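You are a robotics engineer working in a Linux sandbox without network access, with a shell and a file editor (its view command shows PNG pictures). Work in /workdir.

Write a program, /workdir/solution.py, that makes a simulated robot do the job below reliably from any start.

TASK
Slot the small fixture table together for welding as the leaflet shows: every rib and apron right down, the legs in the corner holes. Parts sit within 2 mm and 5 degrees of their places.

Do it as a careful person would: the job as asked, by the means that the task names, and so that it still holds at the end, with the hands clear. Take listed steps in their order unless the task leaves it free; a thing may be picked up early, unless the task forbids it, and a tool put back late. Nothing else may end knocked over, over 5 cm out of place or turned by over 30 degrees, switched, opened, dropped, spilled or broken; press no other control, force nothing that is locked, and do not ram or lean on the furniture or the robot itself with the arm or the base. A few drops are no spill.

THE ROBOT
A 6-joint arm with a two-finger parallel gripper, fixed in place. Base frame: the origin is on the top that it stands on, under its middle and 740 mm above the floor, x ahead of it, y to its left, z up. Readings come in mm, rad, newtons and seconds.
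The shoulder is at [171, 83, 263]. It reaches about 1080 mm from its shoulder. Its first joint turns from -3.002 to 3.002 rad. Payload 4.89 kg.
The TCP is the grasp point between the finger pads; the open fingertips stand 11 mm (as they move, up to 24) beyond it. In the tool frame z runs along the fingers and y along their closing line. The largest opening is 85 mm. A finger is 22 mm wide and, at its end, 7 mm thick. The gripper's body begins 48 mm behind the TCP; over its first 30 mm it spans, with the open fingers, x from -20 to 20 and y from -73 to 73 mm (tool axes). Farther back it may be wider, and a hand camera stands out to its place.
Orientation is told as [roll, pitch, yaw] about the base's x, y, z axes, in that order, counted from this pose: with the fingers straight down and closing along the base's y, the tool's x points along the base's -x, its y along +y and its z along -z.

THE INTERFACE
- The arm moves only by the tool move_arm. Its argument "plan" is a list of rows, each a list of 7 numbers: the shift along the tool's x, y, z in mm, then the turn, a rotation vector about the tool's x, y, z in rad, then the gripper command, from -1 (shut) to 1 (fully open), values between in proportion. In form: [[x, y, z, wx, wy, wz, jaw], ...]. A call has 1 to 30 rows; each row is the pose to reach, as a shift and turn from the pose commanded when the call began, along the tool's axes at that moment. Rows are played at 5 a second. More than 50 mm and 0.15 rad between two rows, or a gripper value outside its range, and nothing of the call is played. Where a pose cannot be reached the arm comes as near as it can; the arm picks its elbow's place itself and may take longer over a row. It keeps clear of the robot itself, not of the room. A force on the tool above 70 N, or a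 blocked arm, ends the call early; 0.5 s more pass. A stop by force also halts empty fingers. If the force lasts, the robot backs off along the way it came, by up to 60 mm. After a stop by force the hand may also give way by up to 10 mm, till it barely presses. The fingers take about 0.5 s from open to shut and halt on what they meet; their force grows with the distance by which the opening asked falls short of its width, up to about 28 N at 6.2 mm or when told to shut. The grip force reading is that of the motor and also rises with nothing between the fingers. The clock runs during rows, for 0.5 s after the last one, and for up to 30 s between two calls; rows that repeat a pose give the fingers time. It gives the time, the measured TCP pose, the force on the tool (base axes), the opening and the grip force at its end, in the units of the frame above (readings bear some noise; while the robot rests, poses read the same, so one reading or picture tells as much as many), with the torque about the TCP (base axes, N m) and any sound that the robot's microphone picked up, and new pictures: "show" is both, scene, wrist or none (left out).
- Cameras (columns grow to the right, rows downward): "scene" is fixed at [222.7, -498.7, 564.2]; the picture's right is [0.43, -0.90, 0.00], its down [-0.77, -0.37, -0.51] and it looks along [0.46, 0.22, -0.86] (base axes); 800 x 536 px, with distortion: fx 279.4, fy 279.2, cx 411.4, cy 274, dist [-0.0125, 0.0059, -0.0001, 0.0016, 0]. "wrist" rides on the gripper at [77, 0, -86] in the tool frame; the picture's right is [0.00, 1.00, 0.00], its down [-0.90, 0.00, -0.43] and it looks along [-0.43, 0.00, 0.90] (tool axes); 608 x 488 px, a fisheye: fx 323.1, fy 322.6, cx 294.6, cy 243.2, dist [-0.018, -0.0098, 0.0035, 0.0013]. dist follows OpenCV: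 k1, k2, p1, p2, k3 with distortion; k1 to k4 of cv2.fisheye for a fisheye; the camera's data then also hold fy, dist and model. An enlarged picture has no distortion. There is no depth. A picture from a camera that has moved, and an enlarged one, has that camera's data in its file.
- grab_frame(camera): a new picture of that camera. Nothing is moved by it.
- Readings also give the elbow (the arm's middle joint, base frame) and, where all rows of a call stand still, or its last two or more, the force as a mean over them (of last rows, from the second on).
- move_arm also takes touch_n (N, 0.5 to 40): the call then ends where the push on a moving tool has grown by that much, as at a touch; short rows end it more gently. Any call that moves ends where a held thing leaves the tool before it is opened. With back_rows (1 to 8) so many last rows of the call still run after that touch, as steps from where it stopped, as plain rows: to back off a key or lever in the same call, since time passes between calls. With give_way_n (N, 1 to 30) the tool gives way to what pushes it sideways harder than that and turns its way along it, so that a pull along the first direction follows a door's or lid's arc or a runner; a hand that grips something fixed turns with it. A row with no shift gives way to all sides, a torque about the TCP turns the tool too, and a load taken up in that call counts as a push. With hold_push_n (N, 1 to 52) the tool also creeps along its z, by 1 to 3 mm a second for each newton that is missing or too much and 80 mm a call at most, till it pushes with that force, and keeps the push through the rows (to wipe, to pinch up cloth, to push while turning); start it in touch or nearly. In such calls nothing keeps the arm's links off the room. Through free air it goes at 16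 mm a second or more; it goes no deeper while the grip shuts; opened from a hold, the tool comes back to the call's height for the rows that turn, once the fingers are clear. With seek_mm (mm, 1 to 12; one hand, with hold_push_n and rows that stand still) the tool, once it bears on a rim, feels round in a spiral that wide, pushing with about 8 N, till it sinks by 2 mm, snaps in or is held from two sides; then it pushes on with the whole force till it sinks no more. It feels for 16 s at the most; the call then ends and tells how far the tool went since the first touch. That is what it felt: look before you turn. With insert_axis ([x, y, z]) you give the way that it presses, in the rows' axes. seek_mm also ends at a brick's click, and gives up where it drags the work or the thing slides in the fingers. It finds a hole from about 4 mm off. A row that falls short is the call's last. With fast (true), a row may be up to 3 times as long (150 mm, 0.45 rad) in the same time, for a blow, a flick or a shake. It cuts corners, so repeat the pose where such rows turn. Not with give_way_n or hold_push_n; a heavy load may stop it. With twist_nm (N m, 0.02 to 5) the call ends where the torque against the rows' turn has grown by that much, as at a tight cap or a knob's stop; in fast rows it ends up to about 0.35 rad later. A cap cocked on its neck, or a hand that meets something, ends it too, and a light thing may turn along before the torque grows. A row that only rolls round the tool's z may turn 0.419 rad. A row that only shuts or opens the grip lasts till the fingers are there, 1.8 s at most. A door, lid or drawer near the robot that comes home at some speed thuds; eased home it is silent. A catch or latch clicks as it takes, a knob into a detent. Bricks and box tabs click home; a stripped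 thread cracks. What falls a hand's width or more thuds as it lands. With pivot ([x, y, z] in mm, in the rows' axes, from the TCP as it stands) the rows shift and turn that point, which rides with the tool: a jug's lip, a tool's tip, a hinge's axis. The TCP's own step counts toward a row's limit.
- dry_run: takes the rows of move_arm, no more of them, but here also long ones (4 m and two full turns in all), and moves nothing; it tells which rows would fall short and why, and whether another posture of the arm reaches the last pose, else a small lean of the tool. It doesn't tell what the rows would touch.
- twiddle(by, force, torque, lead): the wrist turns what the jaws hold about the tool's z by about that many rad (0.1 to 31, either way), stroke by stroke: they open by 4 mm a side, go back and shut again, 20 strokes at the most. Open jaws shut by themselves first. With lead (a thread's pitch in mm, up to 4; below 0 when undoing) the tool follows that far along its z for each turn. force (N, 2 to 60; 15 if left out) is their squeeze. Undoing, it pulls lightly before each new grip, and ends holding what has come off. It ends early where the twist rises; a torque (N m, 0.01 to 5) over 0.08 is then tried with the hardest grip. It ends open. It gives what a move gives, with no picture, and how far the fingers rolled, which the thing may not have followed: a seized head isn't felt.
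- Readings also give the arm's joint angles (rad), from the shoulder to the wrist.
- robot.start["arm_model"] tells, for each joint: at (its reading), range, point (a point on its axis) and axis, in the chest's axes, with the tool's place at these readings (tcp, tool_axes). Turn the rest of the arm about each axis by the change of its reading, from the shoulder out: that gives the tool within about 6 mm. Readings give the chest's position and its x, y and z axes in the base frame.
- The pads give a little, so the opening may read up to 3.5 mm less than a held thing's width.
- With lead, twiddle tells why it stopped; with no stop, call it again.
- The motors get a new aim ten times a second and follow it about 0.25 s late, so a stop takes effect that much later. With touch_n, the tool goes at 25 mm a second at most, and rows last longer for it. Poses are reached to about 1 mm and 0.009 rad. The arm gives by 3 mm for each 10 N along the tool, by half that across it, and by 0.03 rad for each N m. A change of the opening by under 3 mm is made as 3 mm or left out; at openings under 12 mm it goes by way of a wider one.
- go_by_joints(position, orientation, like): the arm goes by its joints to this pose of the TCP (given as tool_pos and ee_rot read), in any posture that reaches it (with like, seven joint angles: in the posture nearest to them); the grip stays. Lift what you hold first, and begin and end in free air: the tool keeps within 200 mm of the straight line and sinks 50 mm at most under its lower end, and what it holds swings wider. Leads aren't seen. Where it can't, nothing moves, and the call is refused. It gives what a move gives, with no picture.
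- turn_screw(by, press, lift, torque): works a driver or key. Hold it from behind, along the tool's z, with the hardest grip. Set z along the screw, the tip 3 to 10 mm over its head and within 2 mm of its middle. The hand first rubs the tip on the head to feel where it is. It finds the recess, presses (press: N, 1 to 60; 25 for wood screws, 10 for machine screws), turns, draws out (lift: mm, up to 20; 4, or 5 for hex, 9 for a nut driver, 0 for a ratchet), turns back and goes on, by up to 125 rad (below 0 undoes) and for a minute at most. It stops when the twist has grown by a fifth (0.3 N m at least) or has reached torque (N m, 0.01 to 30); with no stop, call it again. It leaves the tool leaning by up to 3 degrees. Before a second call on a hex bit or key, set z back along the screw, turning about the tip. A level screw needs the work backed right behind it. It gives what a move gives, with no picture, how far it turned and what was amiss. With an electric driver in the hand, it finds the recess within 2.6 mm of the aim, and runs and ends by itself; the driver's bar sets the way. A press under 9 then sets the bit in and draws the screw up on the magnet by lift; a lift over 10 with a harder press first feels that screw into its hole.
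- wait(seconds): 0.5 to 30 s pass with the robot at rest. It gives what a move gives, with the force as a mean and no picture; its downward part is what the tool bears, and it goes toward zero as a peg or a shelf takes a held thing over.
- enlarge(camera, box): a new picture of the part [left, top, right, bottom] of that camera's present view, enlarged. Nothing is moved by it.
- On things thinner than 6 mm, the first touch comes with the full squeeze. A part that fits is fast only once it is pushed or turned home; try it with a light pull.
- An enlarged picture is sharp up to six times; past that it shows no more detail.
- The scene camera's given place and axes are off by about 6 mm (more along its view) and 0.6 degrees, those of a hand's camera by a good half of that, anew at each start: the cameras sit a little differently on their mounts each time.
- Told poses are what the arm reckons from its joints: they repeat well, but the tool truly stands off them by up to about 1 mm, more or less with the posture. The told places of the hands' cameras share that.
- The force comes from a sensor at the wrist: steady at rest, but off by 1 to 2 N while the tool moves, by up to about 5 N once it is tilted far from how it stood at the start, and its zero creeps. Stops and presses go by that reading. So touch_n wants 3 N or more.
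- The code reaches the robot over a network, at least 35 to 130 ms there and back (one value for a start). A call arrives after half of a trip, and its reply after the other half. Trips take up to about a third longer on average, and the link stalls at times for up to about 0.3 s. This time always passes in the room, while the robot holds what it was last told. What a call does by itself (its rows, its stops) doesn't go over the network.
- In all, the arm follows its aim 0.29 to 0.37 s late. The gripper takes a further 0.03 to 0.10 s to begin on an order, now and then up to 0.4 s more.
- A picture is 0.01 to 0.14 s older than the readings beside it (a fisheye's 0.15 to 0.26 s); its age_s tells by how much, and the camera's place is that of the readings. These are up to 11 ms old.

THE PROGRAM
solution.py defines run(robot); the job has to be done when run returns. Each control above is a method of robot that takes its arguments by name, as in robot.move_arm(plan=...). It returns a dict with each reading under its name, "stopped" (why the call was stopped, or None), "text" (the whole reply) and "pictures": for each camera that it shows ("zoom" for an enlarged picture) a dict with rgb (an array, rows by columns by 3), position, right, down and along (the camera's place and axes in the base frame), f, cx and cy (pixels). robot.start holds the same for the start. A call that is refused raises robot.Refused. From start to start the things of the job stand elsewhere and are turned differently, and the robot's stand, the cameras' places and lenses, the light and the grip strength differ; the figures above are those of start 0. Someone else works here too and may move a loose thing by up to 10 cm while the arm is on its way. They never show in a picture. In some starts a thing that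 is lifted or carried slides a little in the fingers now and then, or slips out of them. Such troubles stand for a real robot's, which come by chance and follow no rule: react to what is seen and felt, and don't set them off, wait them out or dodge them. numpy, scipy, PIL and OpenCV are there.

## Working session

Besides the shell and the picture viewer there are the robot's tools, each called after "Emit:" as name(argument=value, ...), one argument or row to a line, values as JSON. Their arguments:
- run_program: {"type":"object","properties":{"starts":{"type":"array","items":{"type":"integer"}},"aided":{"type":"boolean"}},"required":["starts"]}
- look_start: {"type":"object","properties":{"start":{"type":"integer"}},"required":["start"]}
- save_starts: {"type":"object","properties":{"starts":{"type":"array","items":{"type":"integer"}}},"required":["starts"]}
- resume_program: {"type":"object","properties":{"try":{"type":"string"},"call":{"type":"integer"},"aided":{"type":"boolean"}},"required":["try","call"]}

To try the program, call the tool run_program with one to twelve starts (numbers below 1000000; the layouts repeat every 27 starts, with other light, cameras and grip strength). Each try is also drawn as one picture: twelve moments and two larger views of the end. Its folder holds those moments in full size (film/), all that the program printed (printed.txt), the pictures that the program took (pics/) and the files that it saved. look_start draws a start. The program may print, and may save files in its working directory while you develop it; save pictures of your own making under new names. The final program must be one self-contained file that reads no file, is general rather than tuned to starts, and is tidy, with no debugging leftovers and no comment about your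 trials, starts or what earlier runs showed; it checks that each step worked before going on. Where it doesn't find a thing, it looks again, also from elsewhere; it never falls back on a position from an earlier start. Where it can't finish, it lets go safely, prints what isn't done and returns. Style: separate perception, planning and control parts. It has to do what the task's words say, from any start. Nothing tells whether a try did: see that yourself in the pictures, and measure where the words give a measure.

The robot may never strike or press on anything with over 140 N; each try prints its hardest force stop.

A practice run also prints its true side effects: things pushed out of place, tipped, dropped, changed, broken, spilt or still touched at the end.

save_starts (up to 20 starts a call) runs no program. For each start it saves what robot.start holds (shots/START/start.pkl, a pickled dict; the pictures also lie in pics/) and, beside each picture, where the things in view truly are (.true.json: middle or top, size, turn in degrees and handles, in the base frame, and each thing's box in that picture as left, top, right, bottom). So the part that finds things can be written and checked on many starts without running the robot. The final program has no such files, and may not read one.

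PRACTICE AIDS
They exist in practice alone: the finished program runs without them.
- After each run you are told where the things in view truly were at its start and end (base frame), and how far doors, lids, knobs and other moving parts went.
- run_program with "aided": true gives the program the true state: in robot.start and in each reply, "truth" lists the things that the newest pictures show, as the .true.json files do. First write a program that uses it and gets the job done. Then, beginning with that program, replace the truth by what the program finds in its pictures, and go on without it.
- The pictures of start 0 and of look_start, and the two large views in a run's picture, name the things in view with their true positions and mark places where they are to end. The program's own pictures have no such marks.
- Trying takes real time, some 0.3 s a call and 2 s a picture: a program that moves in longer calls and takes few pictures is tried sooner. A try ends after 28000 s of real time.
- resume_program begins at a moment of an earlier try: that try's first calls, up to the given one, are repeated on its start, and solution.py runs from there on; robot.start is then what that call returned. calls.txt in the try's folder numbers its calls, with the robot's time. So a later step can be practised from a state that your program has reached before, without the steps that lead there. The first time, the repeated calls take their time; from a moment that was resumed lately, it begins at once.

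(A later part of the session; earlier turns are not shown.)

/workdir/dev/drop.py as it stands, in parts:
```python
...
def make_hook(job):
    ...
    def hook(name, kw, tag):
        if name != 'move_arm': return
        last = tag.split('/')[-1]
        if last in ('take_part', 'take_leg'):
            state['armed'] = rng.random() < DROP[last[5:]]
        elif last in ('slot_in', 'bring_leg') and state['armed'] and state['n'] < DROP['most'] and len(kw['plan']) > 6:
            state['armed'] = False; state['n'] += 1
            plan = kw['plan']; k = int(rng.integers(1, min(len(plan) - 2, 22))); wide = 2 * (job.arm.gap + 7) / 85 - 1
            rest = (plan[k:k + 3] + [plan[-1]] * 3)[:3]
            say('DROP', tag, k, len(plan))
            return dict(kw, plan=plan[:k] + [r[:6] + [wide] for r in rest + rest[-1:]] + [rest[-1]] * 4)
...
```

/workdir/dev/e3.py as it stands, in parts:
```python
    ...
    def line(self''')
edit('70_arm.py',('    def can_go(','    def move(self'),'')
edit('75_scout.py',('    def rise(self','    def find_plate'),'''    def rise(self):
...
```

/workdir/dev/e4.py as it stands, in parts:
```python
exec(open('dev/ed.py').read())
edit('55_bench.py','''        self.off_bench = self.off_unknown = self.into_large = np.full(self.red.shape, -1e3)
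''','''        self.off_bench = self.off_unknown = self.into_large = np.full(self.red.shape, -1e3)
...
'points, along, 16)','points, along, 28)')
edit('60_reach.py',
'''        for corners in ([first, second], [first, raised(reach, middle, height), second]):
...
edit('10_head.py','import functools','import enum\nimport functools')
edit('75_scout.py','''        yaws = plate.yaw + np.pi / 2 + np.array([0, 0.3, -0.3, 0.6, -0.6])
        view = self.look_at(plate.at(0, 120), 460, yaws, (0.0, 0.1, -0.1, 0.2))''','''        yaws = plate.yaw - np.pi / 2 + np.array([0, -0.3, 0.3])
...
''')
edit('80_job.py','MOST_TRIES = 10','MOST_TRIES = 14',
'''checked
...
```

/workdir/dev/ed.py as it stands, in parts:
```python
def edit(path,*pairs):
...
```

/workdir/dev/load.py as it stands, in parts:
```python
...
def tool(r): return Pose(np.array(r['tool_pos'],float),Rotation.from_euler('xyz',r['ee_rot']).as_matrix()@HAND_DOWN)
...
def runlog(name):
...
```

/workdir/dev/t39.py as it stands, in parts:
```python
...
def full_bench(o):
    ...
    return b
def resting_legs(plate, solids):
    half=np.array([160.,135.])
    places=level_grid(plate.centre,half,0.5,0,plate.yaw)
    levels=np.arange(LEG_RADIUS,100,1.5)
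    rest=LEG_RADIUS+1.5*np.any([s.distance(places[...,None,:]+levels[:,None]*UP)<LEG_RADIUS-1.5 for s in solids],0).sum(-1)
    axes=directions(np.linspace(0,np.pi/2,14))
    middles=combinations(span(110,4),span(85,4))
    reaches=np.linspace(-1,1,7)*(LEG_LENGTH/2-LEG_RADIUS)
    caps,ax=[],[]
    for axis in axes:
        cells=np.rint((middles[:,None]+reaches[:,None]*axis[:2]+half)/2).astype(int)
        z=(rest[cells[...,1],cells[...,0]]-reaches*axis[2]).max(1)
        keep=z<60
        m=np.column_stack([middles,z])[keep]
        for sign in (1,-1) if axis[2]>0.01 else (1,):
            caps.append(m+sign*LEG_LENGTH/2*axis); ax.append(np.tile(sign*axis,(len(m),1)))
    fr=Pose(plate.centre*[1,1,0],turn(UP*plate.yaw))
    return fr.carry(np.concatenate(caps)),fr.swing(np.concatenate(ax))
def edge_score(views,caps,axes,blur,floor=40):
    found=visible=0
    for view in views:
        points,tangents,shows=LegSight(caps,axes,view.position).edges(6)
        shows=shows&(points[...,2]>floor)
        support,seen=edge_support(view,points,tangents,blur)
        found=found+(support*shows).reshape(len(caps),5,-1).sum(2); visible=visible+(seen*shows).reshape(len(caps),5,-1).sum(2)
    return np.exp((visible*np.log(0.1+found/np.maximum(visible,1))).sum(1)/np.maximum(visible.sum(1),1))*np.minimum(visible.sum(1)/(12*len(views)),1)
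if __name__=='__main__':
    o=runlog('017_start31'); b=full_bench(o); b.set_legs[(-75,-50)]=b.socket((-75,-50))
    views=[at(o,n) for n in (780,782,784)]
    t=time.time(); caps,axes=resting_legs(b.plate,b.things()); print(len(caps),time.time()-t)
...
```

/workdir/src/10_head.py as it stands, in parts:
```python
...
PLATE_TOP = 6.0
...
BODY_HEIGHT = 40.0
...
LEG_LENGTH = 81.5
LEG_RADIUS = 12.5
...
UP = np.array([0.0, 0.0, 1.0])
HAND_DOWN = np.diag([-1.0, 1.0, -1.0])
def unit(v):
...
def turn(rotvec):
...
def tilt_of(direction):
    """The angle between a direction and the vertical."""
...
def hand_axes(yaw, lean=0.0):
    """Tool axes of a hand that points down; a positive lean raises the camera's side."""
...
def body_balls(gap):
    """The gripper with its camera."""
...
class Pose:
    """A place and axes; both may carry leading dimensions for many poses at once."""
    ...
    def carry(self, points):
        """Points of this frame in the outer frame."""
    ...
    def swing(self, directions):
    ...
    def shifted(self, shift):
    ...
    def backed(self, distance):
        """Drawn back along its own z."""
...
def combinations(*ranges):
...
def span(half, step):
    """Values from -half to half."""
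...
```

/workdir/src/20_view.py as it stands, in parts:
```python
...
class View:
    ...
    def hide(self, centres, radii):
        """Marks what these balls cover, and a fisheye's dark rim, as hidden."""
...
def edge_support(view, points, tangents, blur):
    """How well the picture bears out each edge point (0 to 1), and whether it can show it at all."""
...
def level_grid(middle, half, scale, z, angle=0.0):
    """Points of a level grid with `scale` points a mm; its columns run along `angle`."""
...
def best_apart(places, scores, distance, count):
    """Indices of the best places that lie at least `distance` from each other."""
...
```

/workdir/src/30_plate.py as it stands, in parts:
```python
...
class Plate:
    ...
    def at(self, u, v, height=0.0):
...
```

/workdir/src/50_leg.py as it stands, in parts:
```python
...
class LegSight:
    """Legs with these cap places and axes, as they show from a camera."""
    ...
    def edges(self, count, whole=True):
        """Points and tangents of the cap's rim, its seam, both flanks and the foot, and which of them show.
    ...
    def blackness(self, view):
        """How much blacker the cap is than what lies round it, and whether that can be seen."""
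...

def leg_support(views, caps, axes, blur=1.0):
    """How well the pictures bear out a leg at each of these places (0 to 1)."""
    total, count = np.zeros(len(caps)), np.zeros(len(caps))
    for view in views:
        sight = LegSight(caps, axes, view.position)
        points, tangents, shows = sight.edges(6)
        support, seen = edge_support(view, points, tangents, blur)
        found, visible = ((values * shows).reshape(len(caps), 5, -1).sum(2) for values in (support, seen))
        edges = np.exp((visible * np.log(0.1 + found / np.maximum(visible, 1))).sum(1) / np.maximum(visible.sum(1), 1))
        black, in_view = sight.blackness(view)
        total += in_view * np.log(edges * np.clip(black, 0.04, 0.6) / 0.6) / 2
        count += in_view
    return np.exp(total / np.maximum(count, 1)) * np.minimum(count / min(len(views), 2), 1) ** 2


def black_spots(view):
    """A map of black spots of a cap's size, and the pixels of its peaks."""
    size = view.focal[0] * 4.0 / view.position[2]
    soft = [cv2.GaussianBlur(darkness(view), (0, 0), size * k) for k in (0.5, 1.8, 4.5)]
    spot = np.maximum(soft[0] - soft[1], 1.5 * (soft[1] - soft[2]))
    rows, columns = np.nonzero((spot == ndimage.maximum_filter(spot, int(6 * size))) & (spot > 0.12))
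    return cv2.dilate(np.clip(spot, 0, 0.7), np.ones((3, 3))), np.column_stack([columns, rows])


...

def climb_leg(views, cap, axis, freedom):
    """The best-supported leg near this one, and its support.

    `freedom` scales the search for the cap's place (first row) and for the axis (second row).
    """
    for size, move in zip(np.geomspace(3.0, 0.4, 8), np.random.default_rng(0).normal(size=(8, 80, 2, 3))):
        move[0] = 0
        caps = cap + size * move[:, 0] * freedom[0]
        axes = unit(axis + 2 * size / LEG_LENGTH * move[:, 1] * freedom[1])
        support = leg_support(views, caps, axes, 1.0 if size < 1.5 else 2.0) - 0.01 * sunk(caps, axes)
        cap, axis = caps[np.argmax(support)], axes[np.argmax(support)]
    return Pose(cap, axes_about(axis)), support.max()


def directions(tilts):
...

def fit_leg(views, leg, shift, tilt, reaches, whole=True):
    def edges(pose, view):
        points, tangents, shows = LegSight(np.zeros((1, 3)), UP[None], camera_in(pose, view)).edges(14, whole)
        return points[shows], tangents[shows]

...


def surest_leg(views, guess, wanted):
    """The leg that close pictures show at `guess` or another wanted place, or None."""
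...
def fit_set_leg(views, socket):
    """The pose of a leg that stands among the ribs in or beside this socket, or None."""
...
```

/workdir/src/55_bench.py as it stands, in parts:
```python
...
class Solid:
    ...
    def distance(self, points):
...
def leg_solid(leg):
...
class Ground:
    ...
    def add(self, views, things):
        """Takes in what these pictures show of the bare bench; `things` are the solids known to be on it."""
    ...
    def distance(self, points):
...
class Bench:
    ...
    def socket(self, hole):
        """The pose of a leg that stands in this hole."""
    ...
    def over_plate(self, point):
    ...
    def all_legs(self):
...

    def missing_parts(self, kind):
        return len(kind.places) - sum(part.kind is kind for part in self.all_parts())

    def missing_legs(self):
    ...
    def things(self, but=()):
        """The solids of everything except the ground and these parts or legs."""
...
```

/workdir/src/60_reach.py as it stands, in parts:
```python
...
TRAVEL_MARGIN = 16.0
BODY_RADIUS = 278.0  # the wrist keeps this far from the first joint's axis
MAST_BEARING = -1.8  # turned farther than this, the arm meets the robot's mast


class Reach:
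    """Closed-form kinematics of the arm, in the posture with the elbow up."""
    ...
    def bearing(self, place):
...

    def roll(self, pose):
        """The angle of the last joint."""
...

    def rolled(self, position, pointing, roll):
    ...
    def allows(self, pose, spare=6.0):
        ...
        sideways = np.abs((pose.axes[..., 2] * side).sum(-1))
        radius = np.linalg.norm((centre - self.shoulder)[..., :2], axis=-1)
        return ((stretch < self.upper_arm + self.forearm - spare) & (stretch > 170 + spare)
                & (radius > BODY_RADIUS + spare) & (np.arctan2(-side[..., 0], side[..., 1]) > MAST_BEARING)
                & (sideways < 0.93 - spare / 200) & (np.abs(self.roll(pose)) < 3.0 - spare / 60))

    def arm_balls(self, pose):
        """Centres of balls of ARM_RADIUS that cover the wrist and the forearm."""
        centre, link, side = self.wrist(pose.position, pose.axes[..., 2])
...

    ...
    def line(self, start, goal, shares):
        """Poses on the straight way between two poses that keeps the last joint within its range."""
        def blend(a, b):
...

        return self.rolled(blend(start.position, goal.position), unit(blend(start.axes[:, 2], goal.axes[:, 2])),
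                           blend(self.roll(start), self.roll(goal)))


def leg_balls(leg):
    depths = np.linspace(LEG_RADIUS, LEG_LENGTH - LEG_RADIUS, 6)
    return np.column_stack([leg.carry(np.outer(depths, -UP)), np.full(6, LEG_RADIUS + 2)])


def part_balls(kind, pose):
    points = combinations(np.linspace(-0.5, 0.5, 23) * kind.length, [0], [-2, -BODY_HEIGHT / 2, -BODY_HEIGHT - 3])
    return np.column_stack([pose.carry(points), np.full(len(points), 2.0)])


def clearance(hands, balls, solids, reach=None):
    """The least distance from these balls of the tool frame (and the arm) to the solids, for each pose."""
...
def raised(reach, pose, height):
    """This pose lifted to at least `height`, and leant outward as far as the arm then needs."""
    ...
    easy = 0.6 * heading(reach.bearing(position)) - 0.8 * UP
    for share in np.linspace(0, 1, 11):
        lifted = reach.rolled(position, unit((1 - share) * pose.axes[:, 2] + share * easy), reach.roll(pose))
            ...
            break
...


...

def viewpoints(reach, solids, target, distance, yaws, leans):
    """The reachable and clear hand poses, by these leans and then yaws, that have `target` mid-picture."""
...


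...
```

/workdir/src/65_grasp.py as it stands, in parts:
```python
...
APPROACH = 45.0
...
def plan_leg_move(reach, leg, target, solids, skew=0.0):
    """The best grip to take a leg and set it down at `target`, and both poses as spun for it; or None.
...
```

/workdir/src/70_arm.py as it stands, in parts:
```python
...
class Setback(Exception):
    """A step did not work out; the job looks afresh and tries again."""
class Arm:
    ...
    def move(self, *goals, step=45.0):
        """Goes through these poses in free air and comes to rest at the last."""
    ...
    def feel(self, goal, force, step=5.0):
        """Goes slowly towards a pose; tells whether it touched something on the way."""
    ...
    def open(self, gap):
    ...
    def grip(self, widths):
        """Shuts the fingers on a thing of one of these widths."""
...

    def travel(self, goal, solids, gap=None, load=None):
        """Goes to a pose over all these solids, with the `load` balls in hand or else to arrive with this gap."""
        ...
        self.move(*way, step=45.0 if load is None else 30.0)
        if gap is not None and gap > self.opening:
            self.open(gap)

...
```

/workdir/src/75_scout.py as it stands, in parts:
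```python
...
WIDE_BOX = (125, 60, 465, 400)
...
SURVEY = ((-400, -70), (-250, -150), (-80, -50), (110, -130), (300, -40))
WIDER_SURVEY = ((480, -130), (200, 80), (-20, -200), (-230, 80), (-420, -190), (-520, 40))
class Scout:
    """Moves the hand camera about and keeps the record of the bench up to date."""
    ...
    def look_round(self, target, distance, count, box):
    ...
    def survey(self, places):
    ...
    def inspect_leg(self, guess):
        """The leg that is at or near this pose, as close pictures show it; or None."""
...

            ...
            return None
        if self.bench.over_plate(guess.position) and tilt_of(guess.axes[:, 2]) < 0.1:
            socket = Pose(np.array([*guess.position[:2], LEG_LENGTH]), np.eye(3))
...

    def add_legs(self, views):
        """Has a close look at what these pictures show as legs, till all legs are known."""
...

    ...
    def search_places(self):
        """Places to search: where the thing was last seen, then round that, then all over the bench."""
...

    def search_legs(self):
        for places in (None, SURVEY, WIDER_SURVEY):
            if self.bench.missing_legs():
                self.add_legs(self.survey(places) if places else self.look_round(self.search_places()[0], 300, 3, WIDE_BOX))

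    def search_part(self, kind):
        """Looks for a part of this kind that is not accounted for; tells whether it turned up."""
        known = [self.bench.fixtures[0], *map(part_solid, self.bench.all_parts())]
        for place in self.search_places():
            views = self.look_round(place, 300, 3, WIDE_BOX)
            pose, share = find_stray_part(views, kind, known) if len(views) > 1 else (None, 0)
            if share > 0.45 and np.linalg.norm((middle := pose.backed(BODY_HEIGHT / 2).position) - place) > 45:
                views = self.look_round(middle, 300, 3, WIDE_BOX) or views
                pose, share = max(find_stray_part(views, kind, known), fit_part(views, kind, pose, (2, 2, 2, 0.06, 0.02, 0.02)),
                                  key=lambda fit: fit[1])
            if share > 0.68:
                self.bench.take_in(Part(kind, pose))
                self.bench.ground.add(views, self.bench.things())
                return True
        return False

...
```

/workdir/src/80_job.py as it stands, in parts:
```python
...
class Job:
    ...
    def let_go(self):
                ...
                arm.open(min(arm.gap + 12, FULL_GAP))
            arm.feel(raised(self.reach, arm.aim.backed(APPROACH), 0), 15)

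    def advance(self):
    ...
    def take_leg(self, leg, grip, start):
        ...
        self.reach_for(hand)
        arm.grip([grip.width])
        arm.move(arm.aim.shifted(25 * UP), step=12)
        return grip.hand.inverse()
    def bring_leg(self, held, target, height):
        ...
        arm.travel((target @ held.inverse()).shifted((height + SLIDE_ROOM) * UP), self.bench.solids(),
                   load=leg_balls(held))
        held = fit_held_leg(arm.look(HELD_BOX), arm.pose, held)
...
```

```bash
cd /workdir; cat dev/ed.py; cat > dev/e5.py <<'E'
exec(open('dev/ed.py').read())
edit('60_reach.py',
'BODY_RADIUS = 278.0  # the wrist keeps this far from the first joint\'s axis\n',
'BODY_RADIUS = 278.0  # the wrist keeps this far from the first joint\'s axis\nHAND_RADIUS = 220.0  # and the hand this far\n',
'    def roll(self, pose):',
'''    def radius(self, place):
        return np.linalg.norm((place - self.shoulder)[..., :2], axis=-1)

    def roll(self, pose):''',
('        radius = np.linalg.norm((centre - self.shoulder)','    def arm_balls'),
'''        return ((stretch < self.upper_arm + self.forearm - spare) & (stretch > 170 + spare)
                & (self.radius(centre) > BODY_RADIUS + spare) & (self.radius(pose.position) > HAND_RADIUS + spare)
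                & (np.arctan2(-side[..., 0], side[..., 1]) > MAST_BEARING)
                & (sideways < 0.93 - spare / 200) & (np.abs(self.roll(pose)) < 3.0 - spare / 60))

''',
'''                           blend(self.roll(start), self.roll(goal)))
''',
'''                           blend(self.roll(start), self.roll(goal)))

    def arc(self, start, goal, count):
        """Poses between two poses by which the wrist swings round the first joint's axis."""
        ends = []
        for pose in (start, goal):
            centre = pose.position - self.hand_length * pose.axes[:, 2]
            unswung = np.array([centre - self.shoulder, pose.axes[:, 2]]) @ turn(self.bearing(centre) * UP)
            ends.append([self.bearing(centre), self.roll(pose), *unswung.ravel()])
        for bearing, roll, *unswung in np.linspace(*ends, count + 2)[1:-1]:
            centre, pointing = np.reshape(unswung, (2, 3)) @ turn(-bearing * UP)
            yield self.rolled(self.shoulder + centre + self.hand_length * unit(pointing), unit(pointing), roll)
''',
('    for share in np.linspace(0, 1, 11):','def viewpoints'),
'''    leant = (reach.rolled(position, unit((1 - share) * pose.axes[:, 2] + share * easy), reach.roll(pose))
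             for share in np.linspace(0, 1, 11))
    return next((lifted for lifted in leant if reach.allows(lifted, 2)), Pose(position, pose.axes))


def plan_travel(reach, start, goal, balls, solids):
    """The corners of the lowest level way from over start to over goal that passes clear of everything; or None."""
    best, most = None, -np.inf
    for height in np.arange(min(start.position[2], goal.position[2]), 400, 10.0):
        first, last = raised(reach, start, height), raised(reach, goal, height)
        for between in ((), reach.arc(first, last, 7)):
            corners = [first, *between, last]
            way = stations(reach, corners, 32)
            allowed = reach.allows(way, 1)
            if allowed[np.argmax(allowed):].all():
                room = clearance(way, balls, solids, reach).min()
                if room > TRAVEL_MARGIN:
                    return corners
                if room > most + 1:
                    best, most = corners, room
                break
    return best


def stations(reach, corners, count):
    """About so many poses along the way through these corners."""
    shares = np.linspace(0, 1, count // (len(corners) - 1) + 1)[1:]
    lines = [reach.line(start, goal, shares) for start, goal in zip(corners, corners[1:])]
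    return Pose(np.concatenate([[corners[0].position], *(line.position for line in lines)]),
                np.concatenate([[corners[0].axes], *(line.axes for line in lines)]))


def lowered(reach, corners, level, balls, solids):
    """The way through these corners, let down towards this level wherever there is room."""
    way = stations(reach, corners, 16)
    dips = np.arange(0, corners[0].position[2] - level + 1, 5.0)
    clear = [reach.allows(lower, 1) & (clearance(lower, balls, solids, reach) > TRAVEL_MARGIN)
             for lower in (way.shifted(-dip * UP) for dip in dips)]
    depths = dips[np.maximum(np.cumprod(clear, 0).sum(0) - 1, 0)]
    return way.shifted(-np.outer(ndimage.minimum_filter1d(depths, 3), UP))


''')
edit('70_arm.py',
('    def travel(self','        if gap is not None and gap > self.opening'),
'''    def travel(self, goal, solids, gap=None, load=None, low=False):
        """Goes to a pose over all these solids, with the `load` balls in hand or else to arrive with this gap."""
        if gap is not None and gap < self.opening:
            self.opening = gap
        balls = np.concatenate([body_balls(round(self.gap)), body_balls(self.opening) if load is None else load])
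        way = plan_travel(self.reach, self.aim, goal, balls, solids)
        if way is None:
            raise Setback("there is no way for the arm to go")
        if low:
            way = lowered(self.reach, way, min(self.aim.position[2], goal.position[2]), balls, solids)
        self.move(*way, goal, step=45.0 if load is None else 30.0)
''')
edit('80_job.py',
'''            arm.feel(raised(self.reach, arm.aim.backed(APPROACH), 0), 15)
''',
'''            ways_out = (arm.aim.backed(APPROACH), arm.aim.shifted(APPROACH * UP), arm.aim.backed(APPROACH / 2))
            arm.feel(next((hand for hand in ways_out if self.reach.allows(hand, 1)), arm.aim), 15)
''',
'''                   load=leg_balls(held))''','''                   load=leg_balls(held), low=True)''',
'''        arm.grip([grip.width])
        arm.move(arm.aim.shifted(25 * UP), step=12)''','''        arm.grip([grip.width])
        arm.move(arm.aim.shifted(20 * UP), step=12)''')
edit('50_leg.py',
('def leg_support(','def black_spots'),
'''def edge_tally(view, sight, blur, floor=-np.inf):
    """For each leg and group of its edges, the support for the points above this level, and their number."""
    points, tangents, shows = sight.edges(6)
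    shows = shows & (points[..., 2] > floor)
    return (np.array(edge_support(view, points, tangents, blur)) * shows).reshape(2, len(points), 5, -1).sum(-1)


def edge_agreement(found, visible):
    """The mean support for a leg's edges, in which a group that is missing weighs heavily."""
    return np.exp((visible * np.log(0.1 + found / np.maximum(visible, 1))).sum(1) / np.maximum(visible.sum(1), 1))


def leg_support(views, caps, axes, blur):
    """How well the pictures bear out a leg at each of these places (0 to 1)."""
    total, count = np.zeros(len(caps)), np.zeros(len(caps))
    for view in views:
        sight = LegSight(caps, axes, view.position)
        black, in_view = sight.blackness(view)
        total += in_view * np.log(edge_agreement(*edge_tally(view, sight, blur)) * np.clip(black, 0.04, 0.6) / 0.6) / 2
        count += in_view
    return np.exp(total / np.maximum(count, 1)) * np.minimum(count / min(len(views), 2), 1) ** 2


def support_among_ribs(views, caps, axes, blur):
    """The same from edges alone, for legs that stand out of the dark cells between the ribs or lie on them."""
    found, visible = sum(edge_tally(view, LegSight(caps, axes, view.position), blur, BODY_HEIGHT) for view in views)
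    return edge_agreement(found, visible) * np.minimum(visible.sum(1) / (12 * len(views)), 1)


''',
'def climb_leg(views, cap, axis, freedom):','def climb_leg(views, cap, axis, freedom=(1, 1), judge=leg_support):',
'support = leg_support(views, caps, axes, 1.0 if','support = judge(views, caps, axes, 1.0 if',
'def fit_leg(views',
'''def resting_legs(plate, solids):
    """Cap places and axes of all the ways in which a leg may rest between the ribs or on them."""
    half, rise = np.array([150.0, 125.0]), 1.5
    columns = level_grid(plate.centre, half, 0.5, 0, plate.yaw)[:, :, None] + np.outer(np.arange(LEG_RADIUS, 100, rise), UP)
    rest = LEG_RADIUS + rise * np.any([solid.distance(columns) < LEG_RADIUS - rise for solid in solids], 0).sum(-1)
    places, reaches = combinations(span(110, 4), span(85, 4)), np.linspace(-1, 1, 7) * (LEG_LENGTH / 2 - LEG_RADIUS)
    frame = Pose(plate.centre * [1, 1, 0], turn(UP * plate.yaw))
    for axis in directions(np.linspace(0, np.pi / 2, 14)):
        cells = np.rint((places[:, None] + np.outer(reaches, axis[:2]) + half) / 2).astype(int)
        heights = (rest[cells[..., 1], cells[..., 0]] - reaches * axis[2]).max(1)
        middles = np.column_stack([places, heights])[heights < PLATE_TOP + BODY_HEIGHT + LEG_RADIUS + rise]
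        axes = np.repeat([axis, -axis], len(middles), 0)
        yield frame.carry(np.tile(middles, (2, 1)) + LEG_LENGTH / 2 * axes), frame.swing(axes)


def find_leg_among_ribs(views, plate, solids):
    """The leg that rests on the work, or None; the pictures have to have the known things hidden."""
    caps, axes, support = map(np.concatenate, zip(*((caps, axes, support_among_ribs(views, caps, axes, 1.8))
                                                    for caps, axes in resting_legs(plate, solids) if len(caps))))
    return surest_among_ribs(views, [(caps[i], axes[i]) for i in best_apart(caps, support, 8, 25)])


def surest_among_ribs(views, guesses):
    """The leg near one of these cap places and axes that the pictures bear out, or None."""
    leg, support = max((climb_leg(views, *guess, judge=support_among_ribs) for guess in guesses), key=lambda fit: fit[1])
    return leg if support > 0.47 else None


def fit_leg(views''')
edit('75_scout.py',
('        if self.bench.over_plate(guess.position) and tilt_of','    def add_legs'),
'''        leg = None
        if self.bench.over_plate(guess.position) and tilt_of(guess.axes[:, 2]) < 0.1:
            leg = fit_set_leg(views, Pose(np.array([*guess.position[:2], LEG_LENGTH]), np.eye(3)))
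        leg = leg or surest_leg(views, guess, wanted)
        if self.bench.over_plate(guess.backed(LEG_LENGTH / 2).position):
            leg = leg or surest_among_ribs(self.without_work(views), [(guess.position, guess.axes[:, 2])])
        else:
            self.bench.ground.add(views, [*self.bench.things(), *([leg_solid(leg)] if leg else [])])
        return leg if leg and not self.bench.knows(leg) else None

    def without_work(self, views):
        """These pictures with the top edges of the seated parts and the known legs hidden."""
        tops = [[*point, 3.2] for part in self.bench.seated.values()
                for point in part.pose.carry(combinations(span(part.kind.length / 2, 2), [0], [0]))]
        balls = np.concatenate([np.reshape(tops, (-1, 4)), *(leg_balls(leg)[:3] for leg in self.bench.all_legs())])
        for view in views:
            view.hide(balls[:, :3], balls[:, 3])
        return views

''',
('    def search_legs','    def search_part'),
'''    def search_legs(self):
        """Looks for the legs that are not accounted for, in ever wider circles."""
        searches = (lambda: self.add_legs(self.look_round(self.search_places()[0], 300, 3, WIDE_BOX)),
                    self.search_work,
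                    lambda: self.add_legs(self.survey(SURVEY)),
                    lambda: self.add_legs(self.survey(WIDER_SURVEY)))
        for search in searches:
            if self.bench.missing_legs():
                search()

    def search_work(self):
        """Looks for a leg that has fallen between the ribs or onto them."""
        bench = self.bench
        views = self.look_round(bench.plate.at(0, 0, 50), 300, 3, WIDE_BOX) if bench.seated else []
        guess = len(views) > 1 and find_leg_among_ribs(self.without_work(views), bench.plate, bench.things())
        if leg := guess and self.inspect_leg(guess):
            bench.legs.append(leg)

''')
edit('55_bench.py',
'    def missing_parts(self',
'''    def knows(self, leg):
        """Whether this leg is one of those on record."""
        return any(leg_solid(known).distance(leg.backed(20).position) < 0 for known in self.all_legs())

    def missing_parts(self''')
E
python dev/e5.py; sed -i 's/^traced(G, .fit_set_leg/traced(G, "surest_among_ribs", lambda a, r: "%d %s %s" % (len(a[1]), short(r), r and r.axes[:, 2]))\n&/' dev/main.py
cat > dev/t41.py <<'E'
__name__='x'; exec(open('dev/t39.py').read().split('def resting_legs')[0])
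o=runlog('017_start31'); b=full_bench(o); b.set_legs[(-75,-50)]=b.socket((-75,-50))
sc=Scout.__new__(Scout); sc.bench=b
views=sc.without_work([at(o,n) for n in (780,782,784)])
t=time.time(); leg=find_leg_among_ribs(views,b.plate,b.things()); print(leg,time.time()-t)
R=Reach({'arm_model':o['arm_model'],'chest position':[0.1,0.1,262.9]})
t=time.time(); p=plan_leg_move(R,leg,b.socket((-75,50)),b.things()); print(p and (p[0].hand.position,p[0].hand.axes[:,2],(p[1]@p[0].hand).axes[:,2]),time.time()-t)
o=runlog('017_start34'); a=tool(o['log'][1134]); g=tool(o['log'][1130])
for w in plan_travel(R,a,g,body_balls(85),b.things()): print(w.position.round(),w.axes[:,2].round(2))
g=Pose(np.array([330,100,200.]),hand_axes(-2,0.3)); print(R.allows(g))
for w in plan_travel(R,a,g,body_balls(85),b.things()): print(w.position.round(),w.axes[:,2].round(2))
held=Pose(np.array([0,0,-5.]),HAND_DOWN); s=Pose(np.array([480,-760,97.]),hand_axes(-1)); g=Pose(np.array([280,-425,143.]),hand_axes(-1.5))
balls=np.concatenate([body_balls(25),leg_balls(held)]); t=time.time()
way=plan_travel(R,s,g,balls,b.things()); print(lowered(R,way,97,balls,b.things()).position.round().T,time.time()-t)
E
python dev/t41.py
```

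```text
def edit(path,*pairs):
    s=open('/workdir/src/'+path).read()
    for a,b in zip(pairs[::2],pairs[1::2]):
        if isinstance(a,tuple):
            i=s.index(a[0]); j=s.index(a[1],i+1) if a[1] else len(s); s=s[:i]+b+s[j:]
        else:
            assert s.count(a)==1,(s.count(a),a); s=s.replace(a,b)
    open('/workdir/src/'+path,'w').write(s)
Pose(position=array([ 306.0706, -548.7261,   72.3691]), axes=array([[-0.734 ,  0.5051, -0.454 ],
       [-0.6791, -0.5459,  0.4906],
       [ 0.    ,  0.6684,  0.7438]])) 12.010416030883789
(array([ 5.5712, -0.    , -0.3504]), array([-0.5  ,  0.   , -0.866]), array([ 0.1406, -0.1519, -0.9783])) 1.0182592868804932
[ 215. -203.  201.] [ 0.39  0.68 -0.62]
[ 435. -121.  200.] [ 0.01 -0.05 -1.  ]
FalseTraceback (most recent call last):
  File "/workdir/dev/t41.py", line 11, in <module>
    for w in plan_travel(R,a,g,body_balls(85),b.things()): print(w.position.round(),w.axes[:,2].round(2))
             ~~~~~~~~~~~^^^^^^^^^^^^^^^^^^^^^^^^^^^^^^^^^
TypeError: 'NoneType' object is not iterable
```

```bash
cd /workdir; sed -i 's/\[330,100,200.\]),hand_axes(-2,0.3)/[250,330,200.]),hand_axes(0,0.1)/; /find_leg_among_ribs/d; /plan_leg_move/d' dev/t41.py; python dev/t41.py
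```

```text
[ 215. -203.  201.] [ 0.39  0.68 -0.62]
[ 435. -121.  200.] [ 0.01 -0.05 -1.  ]
True
[ 215. -203.  201.] [ 0.39  0.68 -0.62]
[ 267. -165.  195.] [ 0.16  0.7  -0.69]
[ 311. -116.  190.] [-0.04  0.65 -0.76]
[344. -56. 186.] [-0.2   0.53 -0.82]
[365.  14. 183.] [-0.29  0.38 -0.88]
[370.  92. 184.] [-0.31  0.23 -0.92]
[354. 174. 186.] [-0.27  0.1  -0.96]
[315. 256. 192.] [-0.19  0.03 -0.98]
[250. 330. 200.] [-0.1  0.  -1. ]
[[ 480.  468.  455.  442.  430.  418.  405.  392.  380.  368.  355.  342.  330.  318.  305.  292.  280.]
 [-760. -739. -718. -697. -676. -655. -634. -613. -592. -572. -551. -530. -509. -488. -467. -446. -425.]
 [  97.   97.   97.   97.   97.  127.  157.  177.  177.  177.  177.  172.  142.  142.  142.  142.  142.]] 0.10581636428833008
```

```bash
cd /workdir; sed -i 's/^DROP = .*/DROP = dict(part=0.08, leg=0.55, most=3)/; s/min(len(plan) - 2, 22)/min(len(plan) - 2, 28)/' dev/drop.py; cat src/*.py dev/main.py dev/drop.py > solution.py; python -m py_compile solution.py && echo ok
```

```text
ok
```

Emit:
run_program(
  starts=[100,101,102,103,104,105,106,107],
  aided=true,
)

```text
start 100: the program ran to its end; ended at 1096 s after 449 calls; force stops 0; side effects: none; picture: runs/018_start100/film.png
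truly, at the start (base frame, mm): long rib middle [304.0, -860.0, 27.0], turned 90.0 degrees; long apron middle [268.0, -860.0, 27.0], turned 90.0 degrees; long apron middle [232.0, -860.0, 27.0], turned 90.0 degrees; long rib middle [196.0, -860.0, 27.0], turned 90.0 degrees; cross rib middle [280.0, -332.0, 27.0], turned -180.0 degrees; end apron middle [280.0, -296.0, 27.0], turned -180.0 degrees; cross rib middle [280.0, -260.0, 27.0], turned -180.0 degrees; cross rib middle [280.0, -224.0, 27.0], turned -180.0 degrees; end apron middle [280.0, -188.0, 27.0], turned -180.0 degrees; table leg middle [480.0, -830.0, 41.0], turned 171.0 degrees; table leg middle [464.0, -770.0, 41.0], turned 97.0 degrees; table leg middle [390.0, -835.0, 46.0], turned 90.0 degrees; table leg middle [433.0, -702.0, 41.0], turned 96.0 degrees; fixture table leaflet middle [-43.0, -572.0, 133.0], turned 74.0 degrees
truly, at the end (base frame, mm): long rib middle [305.0, -550.0, 23.0], turned 90.0 degrees; long apron middle [355.0, -550.0, 23.0], turned 90.0 degrees; long apron middle [205.0, -550.0, 23.0], turned 90.0 degrees; long rib middle [255.0, -550.0, 23.0], turned 90.0 degrees; cross rib middle [300.0, -318.0, 32.0], turned 180.0 degrees; end apron middle [280.0, -295.0, 27.0], turned -180.0 degrees; cross rib middle [280.0, -600.0, 23.0], turned 180.0 degrees; cross rib middle [281.0, -550.0, 23.0], turned 0.0 degrees; end apron middle [280.0, -188.0, 27.0], turned -180.0 degrees; table leg middle [480.0, -830.0, 41.0], turned 171.0 degrees; table leg middle [464.0, -770.0, 41.0], turned 97.0 degrees; table leg middle [390.0, -835.0, 46.0], turned 90.0 degrees; table leg middle [433.0, -702.0, 41.0], turned 96.0 degrees
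Setback: the held thing slipped in or out of the fingers.
Not done: cross rib at (50, 0), end apron at (-100, 0), end apron at (100, 0), leg at (-75, -50), leg at (-75, 50), leg at (75, -50), leg at (75, 50).

start 101: the program ran to its end; ended at 1258 s after 505 calls; force stops 0; side effects: none; picture: runs/018_start101/film.png
truly, at the start (base frame, mm): long rib middle [354.0, -710.0, 27.0], turned 90.0 degrees; long apron middle [318.0, -710.0, 27.0], turned 90.0 degrees; long apron middle [282.0, -710.0, 27.0], turned 90.0 degrees; long rib middle [246.0, -710.0, 27.0], turned 90.0 degrees; cross rib middle [330.0, -182.0, 27.0], turned -180.0 degrees; end apron middle [330.0, -146.0, 27.0], turned -180.0 degrees; cross rib middle [330.0, -110.0, 27.0], turned -180.0 degrees; cross rib middle [330.0, -74.0, 27.0], turned -180.0 degrees; end apron middle [330.0, -38.0, 27.0], turned -180.0 degrees; table leg middle [365.0, -882.0, 41.0], turned -12.0 degrees; table leg middle [511.0, -776.0, 41.0], turned -22.0 degrees; table leg middle [471.0, -693.0, 41.0], turned 164.0 degrees; table leg middle [462.0, -553.0, 41.0], turned 127.0 degrees; fixture table leaflet middle [96.0, -444.0, 133.0], turned 95.0 degrees
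truly, at the end (base frame, mm): long rib middle [355.0, -400.0, 23.0], turned 90.0 degrees; long apron middle [405.0, -400.0, 23.0], turned -90.0 degrees; long apron middle [255.0, -400.0, 23.0], turned 90.0 degrees; long rib middle [305.0, -400.0, 23.0], turned 90.0 degrees; cross rib middle [330.0, -350.0, 23.0], turned 0.0 degrees; end apron middle [330.0, -300.0, 23.0], turned 0.0 degrees; cross rib middle [330.0, -450.0, 23.0], turned 0.0 degrees; cross rib middle [330.0, -400.0, 23.0], turned 0.0 degrees; end apron middle [330.0, -500.0, 23.0], turned -180.0 degrees; table leg middle [281.0, -475.0, 41.0], turned -12.0 degrees; table leg middle [380.0, -475.0, 41.0], turned -22.0 degrees; table leg middle [380.0, -325.0, 41.0], turned 180.0 degrees; table leg middle [280.0, -325.0, 41.0], turned -115.0 degrees; fixture table leaflet middle [96.0, -444.0, 133.0], turned 95.0 degrees
Setback: the held thing slipped in or out of the fingers.
Setback: the held thing slipped in or out of the fingers.
Setback: the held thing slipped in or out of the fingers.
The table is slotted together.

start 102: the program ran to its end; ended at 1452 s after 576 calls; force stops 0; side effects: none; picture: runs/018_start102/film.png
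truly, at the start (base frame, mm): long rib middle [354.0, -810.0, 27.0], turned 90.0 degrees; long apron middle [318.0, -810.0, 27.0], turned 90.0 degrees; long apron middle [282.0, -810.0, 27.0], turned 90.0 degrees; long rib middle [246.0, -810.0, 27.0], turned 90.0 degrees; cross rib middle [330.0, -282.0, 27.0], turned 180.0 degrees; end apron middle [330.0, -246.0, 27.0], turned 180.0 degrees; cross rib middle [330.0, -210.0, 27.0], turned 180.0 degrees; cross rib middle [330.0, -174.0, 27.0], turned 180.0 degrees; end apron middle [330.0, -138.0, 27.0], turned 180.0 degrees; table leg middle [493.0, -869.0, 41.0], turned -44.0 degrees; table leg middle [507.0, -785.0, 41.0], turned -126.0 degrees; table leg middle [440.0, -785.0, 46.0], turned 90.0 degrees; table leg middle [513.0, -692.0, 41.0], turned 36.0 degrees; fixture table leaflet middle [58.0, -436.0, 133.0], turned 77.0 degrees
truly, at the end (base frame, mm): long rib middle [355.0, -500.0, 23.0], turned 90.0 degrees; long apron middle [405.0, -500.0, 23.0], turned 90.0 degrees; long apron middle [255.0, -500.0, 23.0], turned 90.0 degrees; long rib middle [305.0, -500.0, 23.0], turned 90.0 degrees; cross rib middle [330.0, -450.0, 23.0], turned 180.0 degrees; end apron middle [330.0, -400.0, 23.0], turned 180.0 degrees; cross rib middle [330.0, -550.0, 23.0], turned 180.0 degrees; cross rib middle [330.0, -500.0, 23.0], turned 0.0 degrees; end apron middle [330.0, -600.0, 23.0], turned 0.0 degrees; table leg middle [380.0, -425.0, 41.0], turned -35.0 degrees; table leg middle [380.0, -575.0, 41.0], turned -130.0 degrees; table leg middle [280.0, -425.0, 41.0], turned -119.0 degrees; table leg middle [280.0, -575.0, 41.0], turned 54.0 degrees; fixture table leaflet middle [58.0, -436.0, 133.0], turned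 77.0 degrees
Setback: a move was refused: the rows must be a list of 1 to 30 entries.
Setback: the held thing slipped in or out of the fingers.
Setback: the held thing slipped in or out of the fingers.
Setback: the held thing slipped in or out of the fingers.
The table is slotted together.

start 103: the program ran to its end; ended at 1582 s after 583 calls; force stops 0; side effects: none; picture: runs/018_start103/film.png
truly, at the start (base frame, mm): long rib middle [304.0, -810.0, 27.0], turned 90.0 degrees; long apron middle [268.0, -810.0, 27.0], turned 90.0 degrees; long apron middle [232.0, -810.0, 27.0], turned 90.0 degrees; long rib middle [196.0, -810.0, 27.0], turned 90.0 degrees; cross rib middle [280.0, -282.0, 27.0], turned -180.0 degrees; end apron middle [280.0, -246.0, 27.0], turned -180.0 degrees; cross rib middle [280.0, -210.0, 27.0], turned -180.0 degrees; cross rib middle [280.0, -174.0, 27.0], turned -180.0 degrees; end apron middle [280.0, -138.0, 27.0], turned -180.0 degrees; table leg middle [477.0, -897.0, 41.0], turned 178.0 degrees; table leg middle [390.0, -835.0, 46.0], turned 90.0 degrees; table leg middle [448.0, -851.0, 41.0], turned 148.0 degrees; table leg middle [402.0, -637.0, 41.0], turned 11.0 degrees; fixture table leaflet middle [-24.0, -607.0, 133.0], turned 87.0 degrees
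truly, at the end (base frame, mm): long rib middle [305.0, -500.0, 23.0], turned 90.0 degrees; long apron middle [355.0, -500.0, 23.0], turned 90.0 degrees; long apron middle [205.0, -500.0, 23.0], turned 90.0 degrees; long rib middle [255.0, -500.0, 23.0], turned -90.0 degrees; cross rib middle [280.0, -550.0, 23.0], turned 0.0 degrees; end apron middle [281.0, -246.0, 27.0], turned -180.0 degrees; cross rib middle [400.0, -330.0, 2.0], turned -180.0 degrees; cross rib middle [280.0, -500.0, 23.0], turned -180.0 degrees; end apron middle [280.0, -138.0, 27.0], turned -180.0 degrees; table leg middle [477.0, -897.0, 41.0], turned 178.0 degrees; table leg middle [390.0, -835.0, 46.0], turned 90.0 degrees; table leg middle [448.0, -851.0, 41.0], turned 148.0 degrees; table leg middle [402.0, -637.0, 41.0], turned 11.0 degrees
Setback: the held thing slipped in or out of the fingers.
Setback: the held thing slipped in or out of the fingers.
Setback: the held thing slipped in or out of the fingers.
Not done: cross rib at (50, 0), end apron at (-100, 0), end apron at (100, 0), leg at (-75, -50), leg at (-75, 50), leg at (75, -50), leg at (75, 50).

start 104: the program ran to its end; ended at 1972 s after 804 calls; force stops 0; side effects: none; picture: runs/018_start104/film.png
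truly, at the start (base frame, mm): long rib middle [354.0, -810.0, 27.0], turned 90.0 degrees; long apron middle [318.0, -810.0, 27.0], turned 90.0 degrees; long apron middle [282.0, -810.0, 27.0], turned 90.0 degrees; long rib middle [246.0, -810.0, 27.0], turned 90.0 degrees; cross rib middle [330.0, -282.0, 27.0], turned -180.0 degrees; end apron middle [330.0, -246.0, 27.0], turned -180.0 degrees; cross rib middle [330.0, -210.0, 27.0], turned -180.0 degrees; cross rib middle [330.0, -174.0, 27.0], turned -180.0 degrees; end apron middle [330.0, -138.0, 27.0], turned -180.0 degrees; table leg middle [472.0, -954.0, 41.0], turned -172.0 degrees; table leg middle [476.0, -837.0, 41.0], turned -34.0 degrees; table leg middle [479.0, -658.0, 41.0], turned 101.0 degrees; table leg middle [477.0, -728.0, 41.0], turned 145.0 degrees; fixture table leaflet middle [5.0, -527.0, 133.0], turned 108.0 degrees
truly, at the end (base frame, mm): long rib middle [355.0, -500.0, 23.0], turned 90.0 degrees; long apron middle [405.0, -500.0, 23.0], turned 90.0 degrees; long apron middle [255.0, -500.0, 23.0], turned 90.0 degrees; long rib middle [305.0, -500.0, 23.0], turned 90.0 degrees; cross rib middle [330.0, -450.0, 23.0], turned -180.0 degrees; end apron middle [330.0, -400.0, 23.0], turned 180.0 degrees; cross rib middle [330.0, -550.0, 23.0], turned -180.0 degrees; cross rib middle [330.0, -500.0, 23.0], turned 0.0 degrees; end apron middle [330.0, -600.0, 23.0], turned 0.0 degrees; table leg middle [380.0, -575.0, 41.0], turned -179.0 degrees; table leg middle [281.0, -575.0, 41.0], turned -33.0 degrees; table leg middle [380.0, -425.0, 41.0], turned 171.0 degrees; table leg middle [280.0, -425.0, 41.0], turned 132.0 degrees; fixture table leaflet middle [5.0, -527.0, 133.0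], turned 108.0 degrees
Setback: the held thing slipped in or out of the fingers.
Setback: the held thing slipped in or out of the fingers.
Setback: the held thing slipped in or out of the fingers.
Setback: a leg is no longer where it was.
Setback: a leg is no longer where it was.
Setback: a leg is no longer where it was.
The table is slotted together.

start 105: the program ran to its end; ended at 1260 s after 520 calls; force stops 0; side effects: none; picture: runs/018_start105/film.png
truly, at the start (base frame, mm): long rib middle [304.0, -860.0, 27.0], turned 90.0 degrees; long apron middle [268.0, -860.0, 27.0], turned 90.0 degrees; long apron middle [232.0, -860.0, 27.0], turned 90.0 degrees; long rib middle [196.0, -860.0, 27.0], turned 90.0 degrees; cross rib middle [280.0, -332.0, 27.0], turned -180.0 degrees; end apron middle [280.0, -296.0, 27.0], turned -180.0 degrees; cross rib middle [280.0, -260.0, 27.0], turned -180.0 degrees; cross rib middle [280.0, -224.0, 27.0], turned -180.0 degrees; end apron middle [280.0, -188.0, 27.0], turned -180.0 degrees; table leg middle [467.0, -905.0, 41.0], turned 1.0 degrees; table leg middle [472.0, -857.0, 41.0], turned -25.0 degrees; table leg middle [452.0, -704.0, 41.0], turned -39.0 degrees; table leg middle [417.0, -609.0, 41.0], turned 172.0 degrees
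truly, at the end (base frame, mm): long rib middle [305.0, -550.0, 23.0], turned 90.0 degrees; long apron middle [355.0, -550.0, 23.0], turned 90.0 degrees; long apron middle [205.0, -550.0, 23.0], turned 90.0 degrees; long rib middle [255.0, -550.0, 23.0], turned 90.0 degrees; cross rib middle [280.0, -500.0, 23.0], turned -180.0 degrees; end apron middle [280.0, -450.0, 23.0], turned 180.0 degrees; cross rib middle [280.0, -600.0, 23.0], turned -180.0 degrees; cross rib middle [280.0, -550.0, 23.0], turned 0.0 degrees; end apron middle [280.0, -650.0, 23.0], turned 0.0 degrees; table leg middle [230.0, -475.0, 41.0], turned 110.0 degrees; table leg middle [330.0, -625.0, 41.0], turned -18.0 degrees; table leg middle [330.0, -475.0, 41.0], turned -77.0 degrees; table leg middle [230.0, -625.0, 41.0], turned 146.0 degrees; fixture table leaflet middle [35.0, -492.0, 133.0], turned 86.0 degrees
Setback: the held thing slipped in or out of the fingers.
Setback: the held thing slipped in or out of the fingers.
Setback: the held thing slipped in or out of the fingers.
Setback: the held thing slipped in or out of the fingers.
The table is slotted together.

start 106: the program ran to its end; ended at 6032 s after 2359 calls; force stops 0; side effects: none; picture: runs/018_start106/film.png
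truly, at the start (base frame, mm): long rib middle [354.0, -810.0, 27.0], turned 90.0 degrees; long apron middle [318.0, -810.0, 27.0], turned 90.0 degrees; long apron middle [282.0, -810.0, 27.0], turned 90.0 degrees; long rib middle [246.0, -810.0, 27.0], turned 90.0 degrees; cross rib middle [330.0, -282.0, 27.0], turned 180.0 degrees; end apron middle [330.0, -246.0, 27.0], turned 180.0 degrees; cross rib middle [330.0, -210.0, 27.0], turned 180.0 degrees; cross rib middle [330.0, -174.0, 27.0], turned 180.0 degrees; end apron middle [330.0, -138.0, 27.0], turned 180.0 degrees; table leg middle [491.0, -906.0, 41.0], turned -104.0 degrees; table leg middle [490.0, -822.0, 41.0], turned 19.0 degrees; table leg middle [440.0, -785.0, 46.0], turned 90.0 degrees; table leg middle [498.0, -731.0, 41.0], turned 87.0 degrees; fixture table leaflet middle [11.0, -440.0, 133.0], turned 99.0 degrees
truly, at the end (base frame, mm): long rib middle [355.0, -500.0, 23.0], turned 90.0 degrees; long apron middle [405.0, -500.0, 23.0], turned 90.0 degrees; long apron middle [255.0, -500.0, 23.0], turned 90.0 degrees; long rib middle [305.0, -500.0, 23.0], turned 90.0 degrees; cross rib middle [330.0, -450.0, 23.0], turned -180.0 degrees; end apron middle [330.0, -400.0, 23.0], turned -180.0 degrees; cross rib middle [330.0, -550.0, 23.0], turned -180.0 degrees; cross rib middle [330.0, -500.0, 23.0], turned 0.0 degrees; end apron middle [330.0, -600.0, 23.0], turned 0.0 degrees; table leg middle [380.0, -425.0, 41.0], turned -101.0 degrees; table leg middle [380.0, -575.0, 41.0], turned 11.0 degrees; table leg middle [310.0, -683.0, 41.0], turned -58.0 degrees; table leg middle [280.0, -575.0, 41.0], turned 72.0 degrees; fixture table leaflet middle [11.0, -440.0, 133.0], turned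 99.0 degrees
Setback: the held thing slipped in or out of the fingers.
Setback: the held thing slipped in or out of the fingers.
Setback: the held thing slipped in or out of the fingers.
Setback: no leg was found.
Setback: no leg was found.
Setback: there is no way for the arm to go.
Setback: there is no way for the arm to go.
Setback: no leg was found.
Setback: no leg was found.
Setback: no leg was found.
Setback: no leg was found.
Setback: no leg was found.
Setback: no leg was found.
Setback: no leg was found.
Setback: no leg was found.
Setback: no leg was found.
Setback: no leg was found.
Not done: leg at (75, 50).

start 107: the program ran to its end; ended at 1777 s after 612 calls; force stops 0; side effects: none; picture: runs/018_start107/film.png
truly, at the start (base frame, mm): long rib middle [304.0, -860.0, 27.0], turned 90.0 degrees; long apron middle [268.0, -860.0, 27.0], turned 90.0 degrees; long apron middle [232.0, -860.0, 27.0], turned 90.0 degrees; long rib middle [196.0, -860.0, 27.0], turned 90.0 degrees; cross rib middle [280.0, -332.0, 27.0], turned -180.0 degrees; end apron middle [280.0, -296.0, 27.0], turned -180.0 degrees; cross rib middle [280.0, -260.0, 27.0], turned -180.0 degrees; cross rib middle [280.0, -224.0, 27.0], turned -180.0 degrees; end apron middle [280.0, -188.0, 27.0], turned -180.0 degrees; table leg middle [422.0, -942.0, 41.0], turned 29.0 degrees; table leg middle [451.0, -861.0, 41.0], turned 158.0 degrees; table leg middle [455.0, -812.0, 41.0], turned -152.0 degrees; table leg middle [350.0, -695.0, 41.0], turned 106.0 degrees; fixture table leaflet middle [-18.0, -589.0, 133.0], turned 92.0 degrees
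truly, at the end (base frame, mm): long rib middle [281.0, -552.0, 8.0], turned 90.0 degrees; long apron middle [332.0, -607.0, 8.0], turned 85.0 degrees; long apron middle [232.0, -860.0, 27.0], turned 90.0 degrees; long rib middle [255.0, -550.0, 23.0], turned 90.0 degrees; cross rib middle [280.0, -332.0, 27.0], turned -180.0 degrees; end apron middle [280.0, -296.0, 27.0], turned -180.0 degrees; cross rib middle [280.0, -260.0, 27.0], turned -180.0 degrees; cross rib middle [280.0, -224.0, 27.0], turned -180.0 degrees; end apron middle [280.0, -188.0, 27.0], turned -180.0 degrees; table leg middle [422.0, -942.0, 41.0], turned 29.0 degrees; table leg middle [451.0, -861.0, 41.0], turned 158.0 degrees; table leg middle [455.0, -812.0, 41.0], turned -152.0 degrees; table leg middle [442.0, -472.0, 13.0], turned 115.0 degrees
Setback: the held thing slipped in or out of the fingers.
Setback: a long rib is not down in its place.
Setback: there is no way for the arm to go.
Setback: a long rib is not down in its place.
Setback: the held thing slipped in or out of the fingers.
Setback: a finger met something on the way to a grasp.
Setback: the fingers did not close on the thing.
Setback: the fingers did not close on the thing.
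Setback: the fingers did not close on the thing.
Setback: the fingers did not close on the thing.
Setback: no long rib lies where it can be grasped.
Setback: no long rib lies where it can be grasped.
Setback: no long rib lies where it can be grasped.
Setback: no long rib lies where it can be grasped.
Setback: no long rib lies where it can be grasped.
Not done: long rib at (0, -25), long apron at (0, -75), long apron at (0, 75), cross rib at (0, 0), cross rib at (-50, 0), cross rib at (50, 0), end apron at (-100, 0), end apron at (100, 0), leg at (-75, -50), leg at (-75, 50), leg at (75, -50), leg at (75, 50).
```

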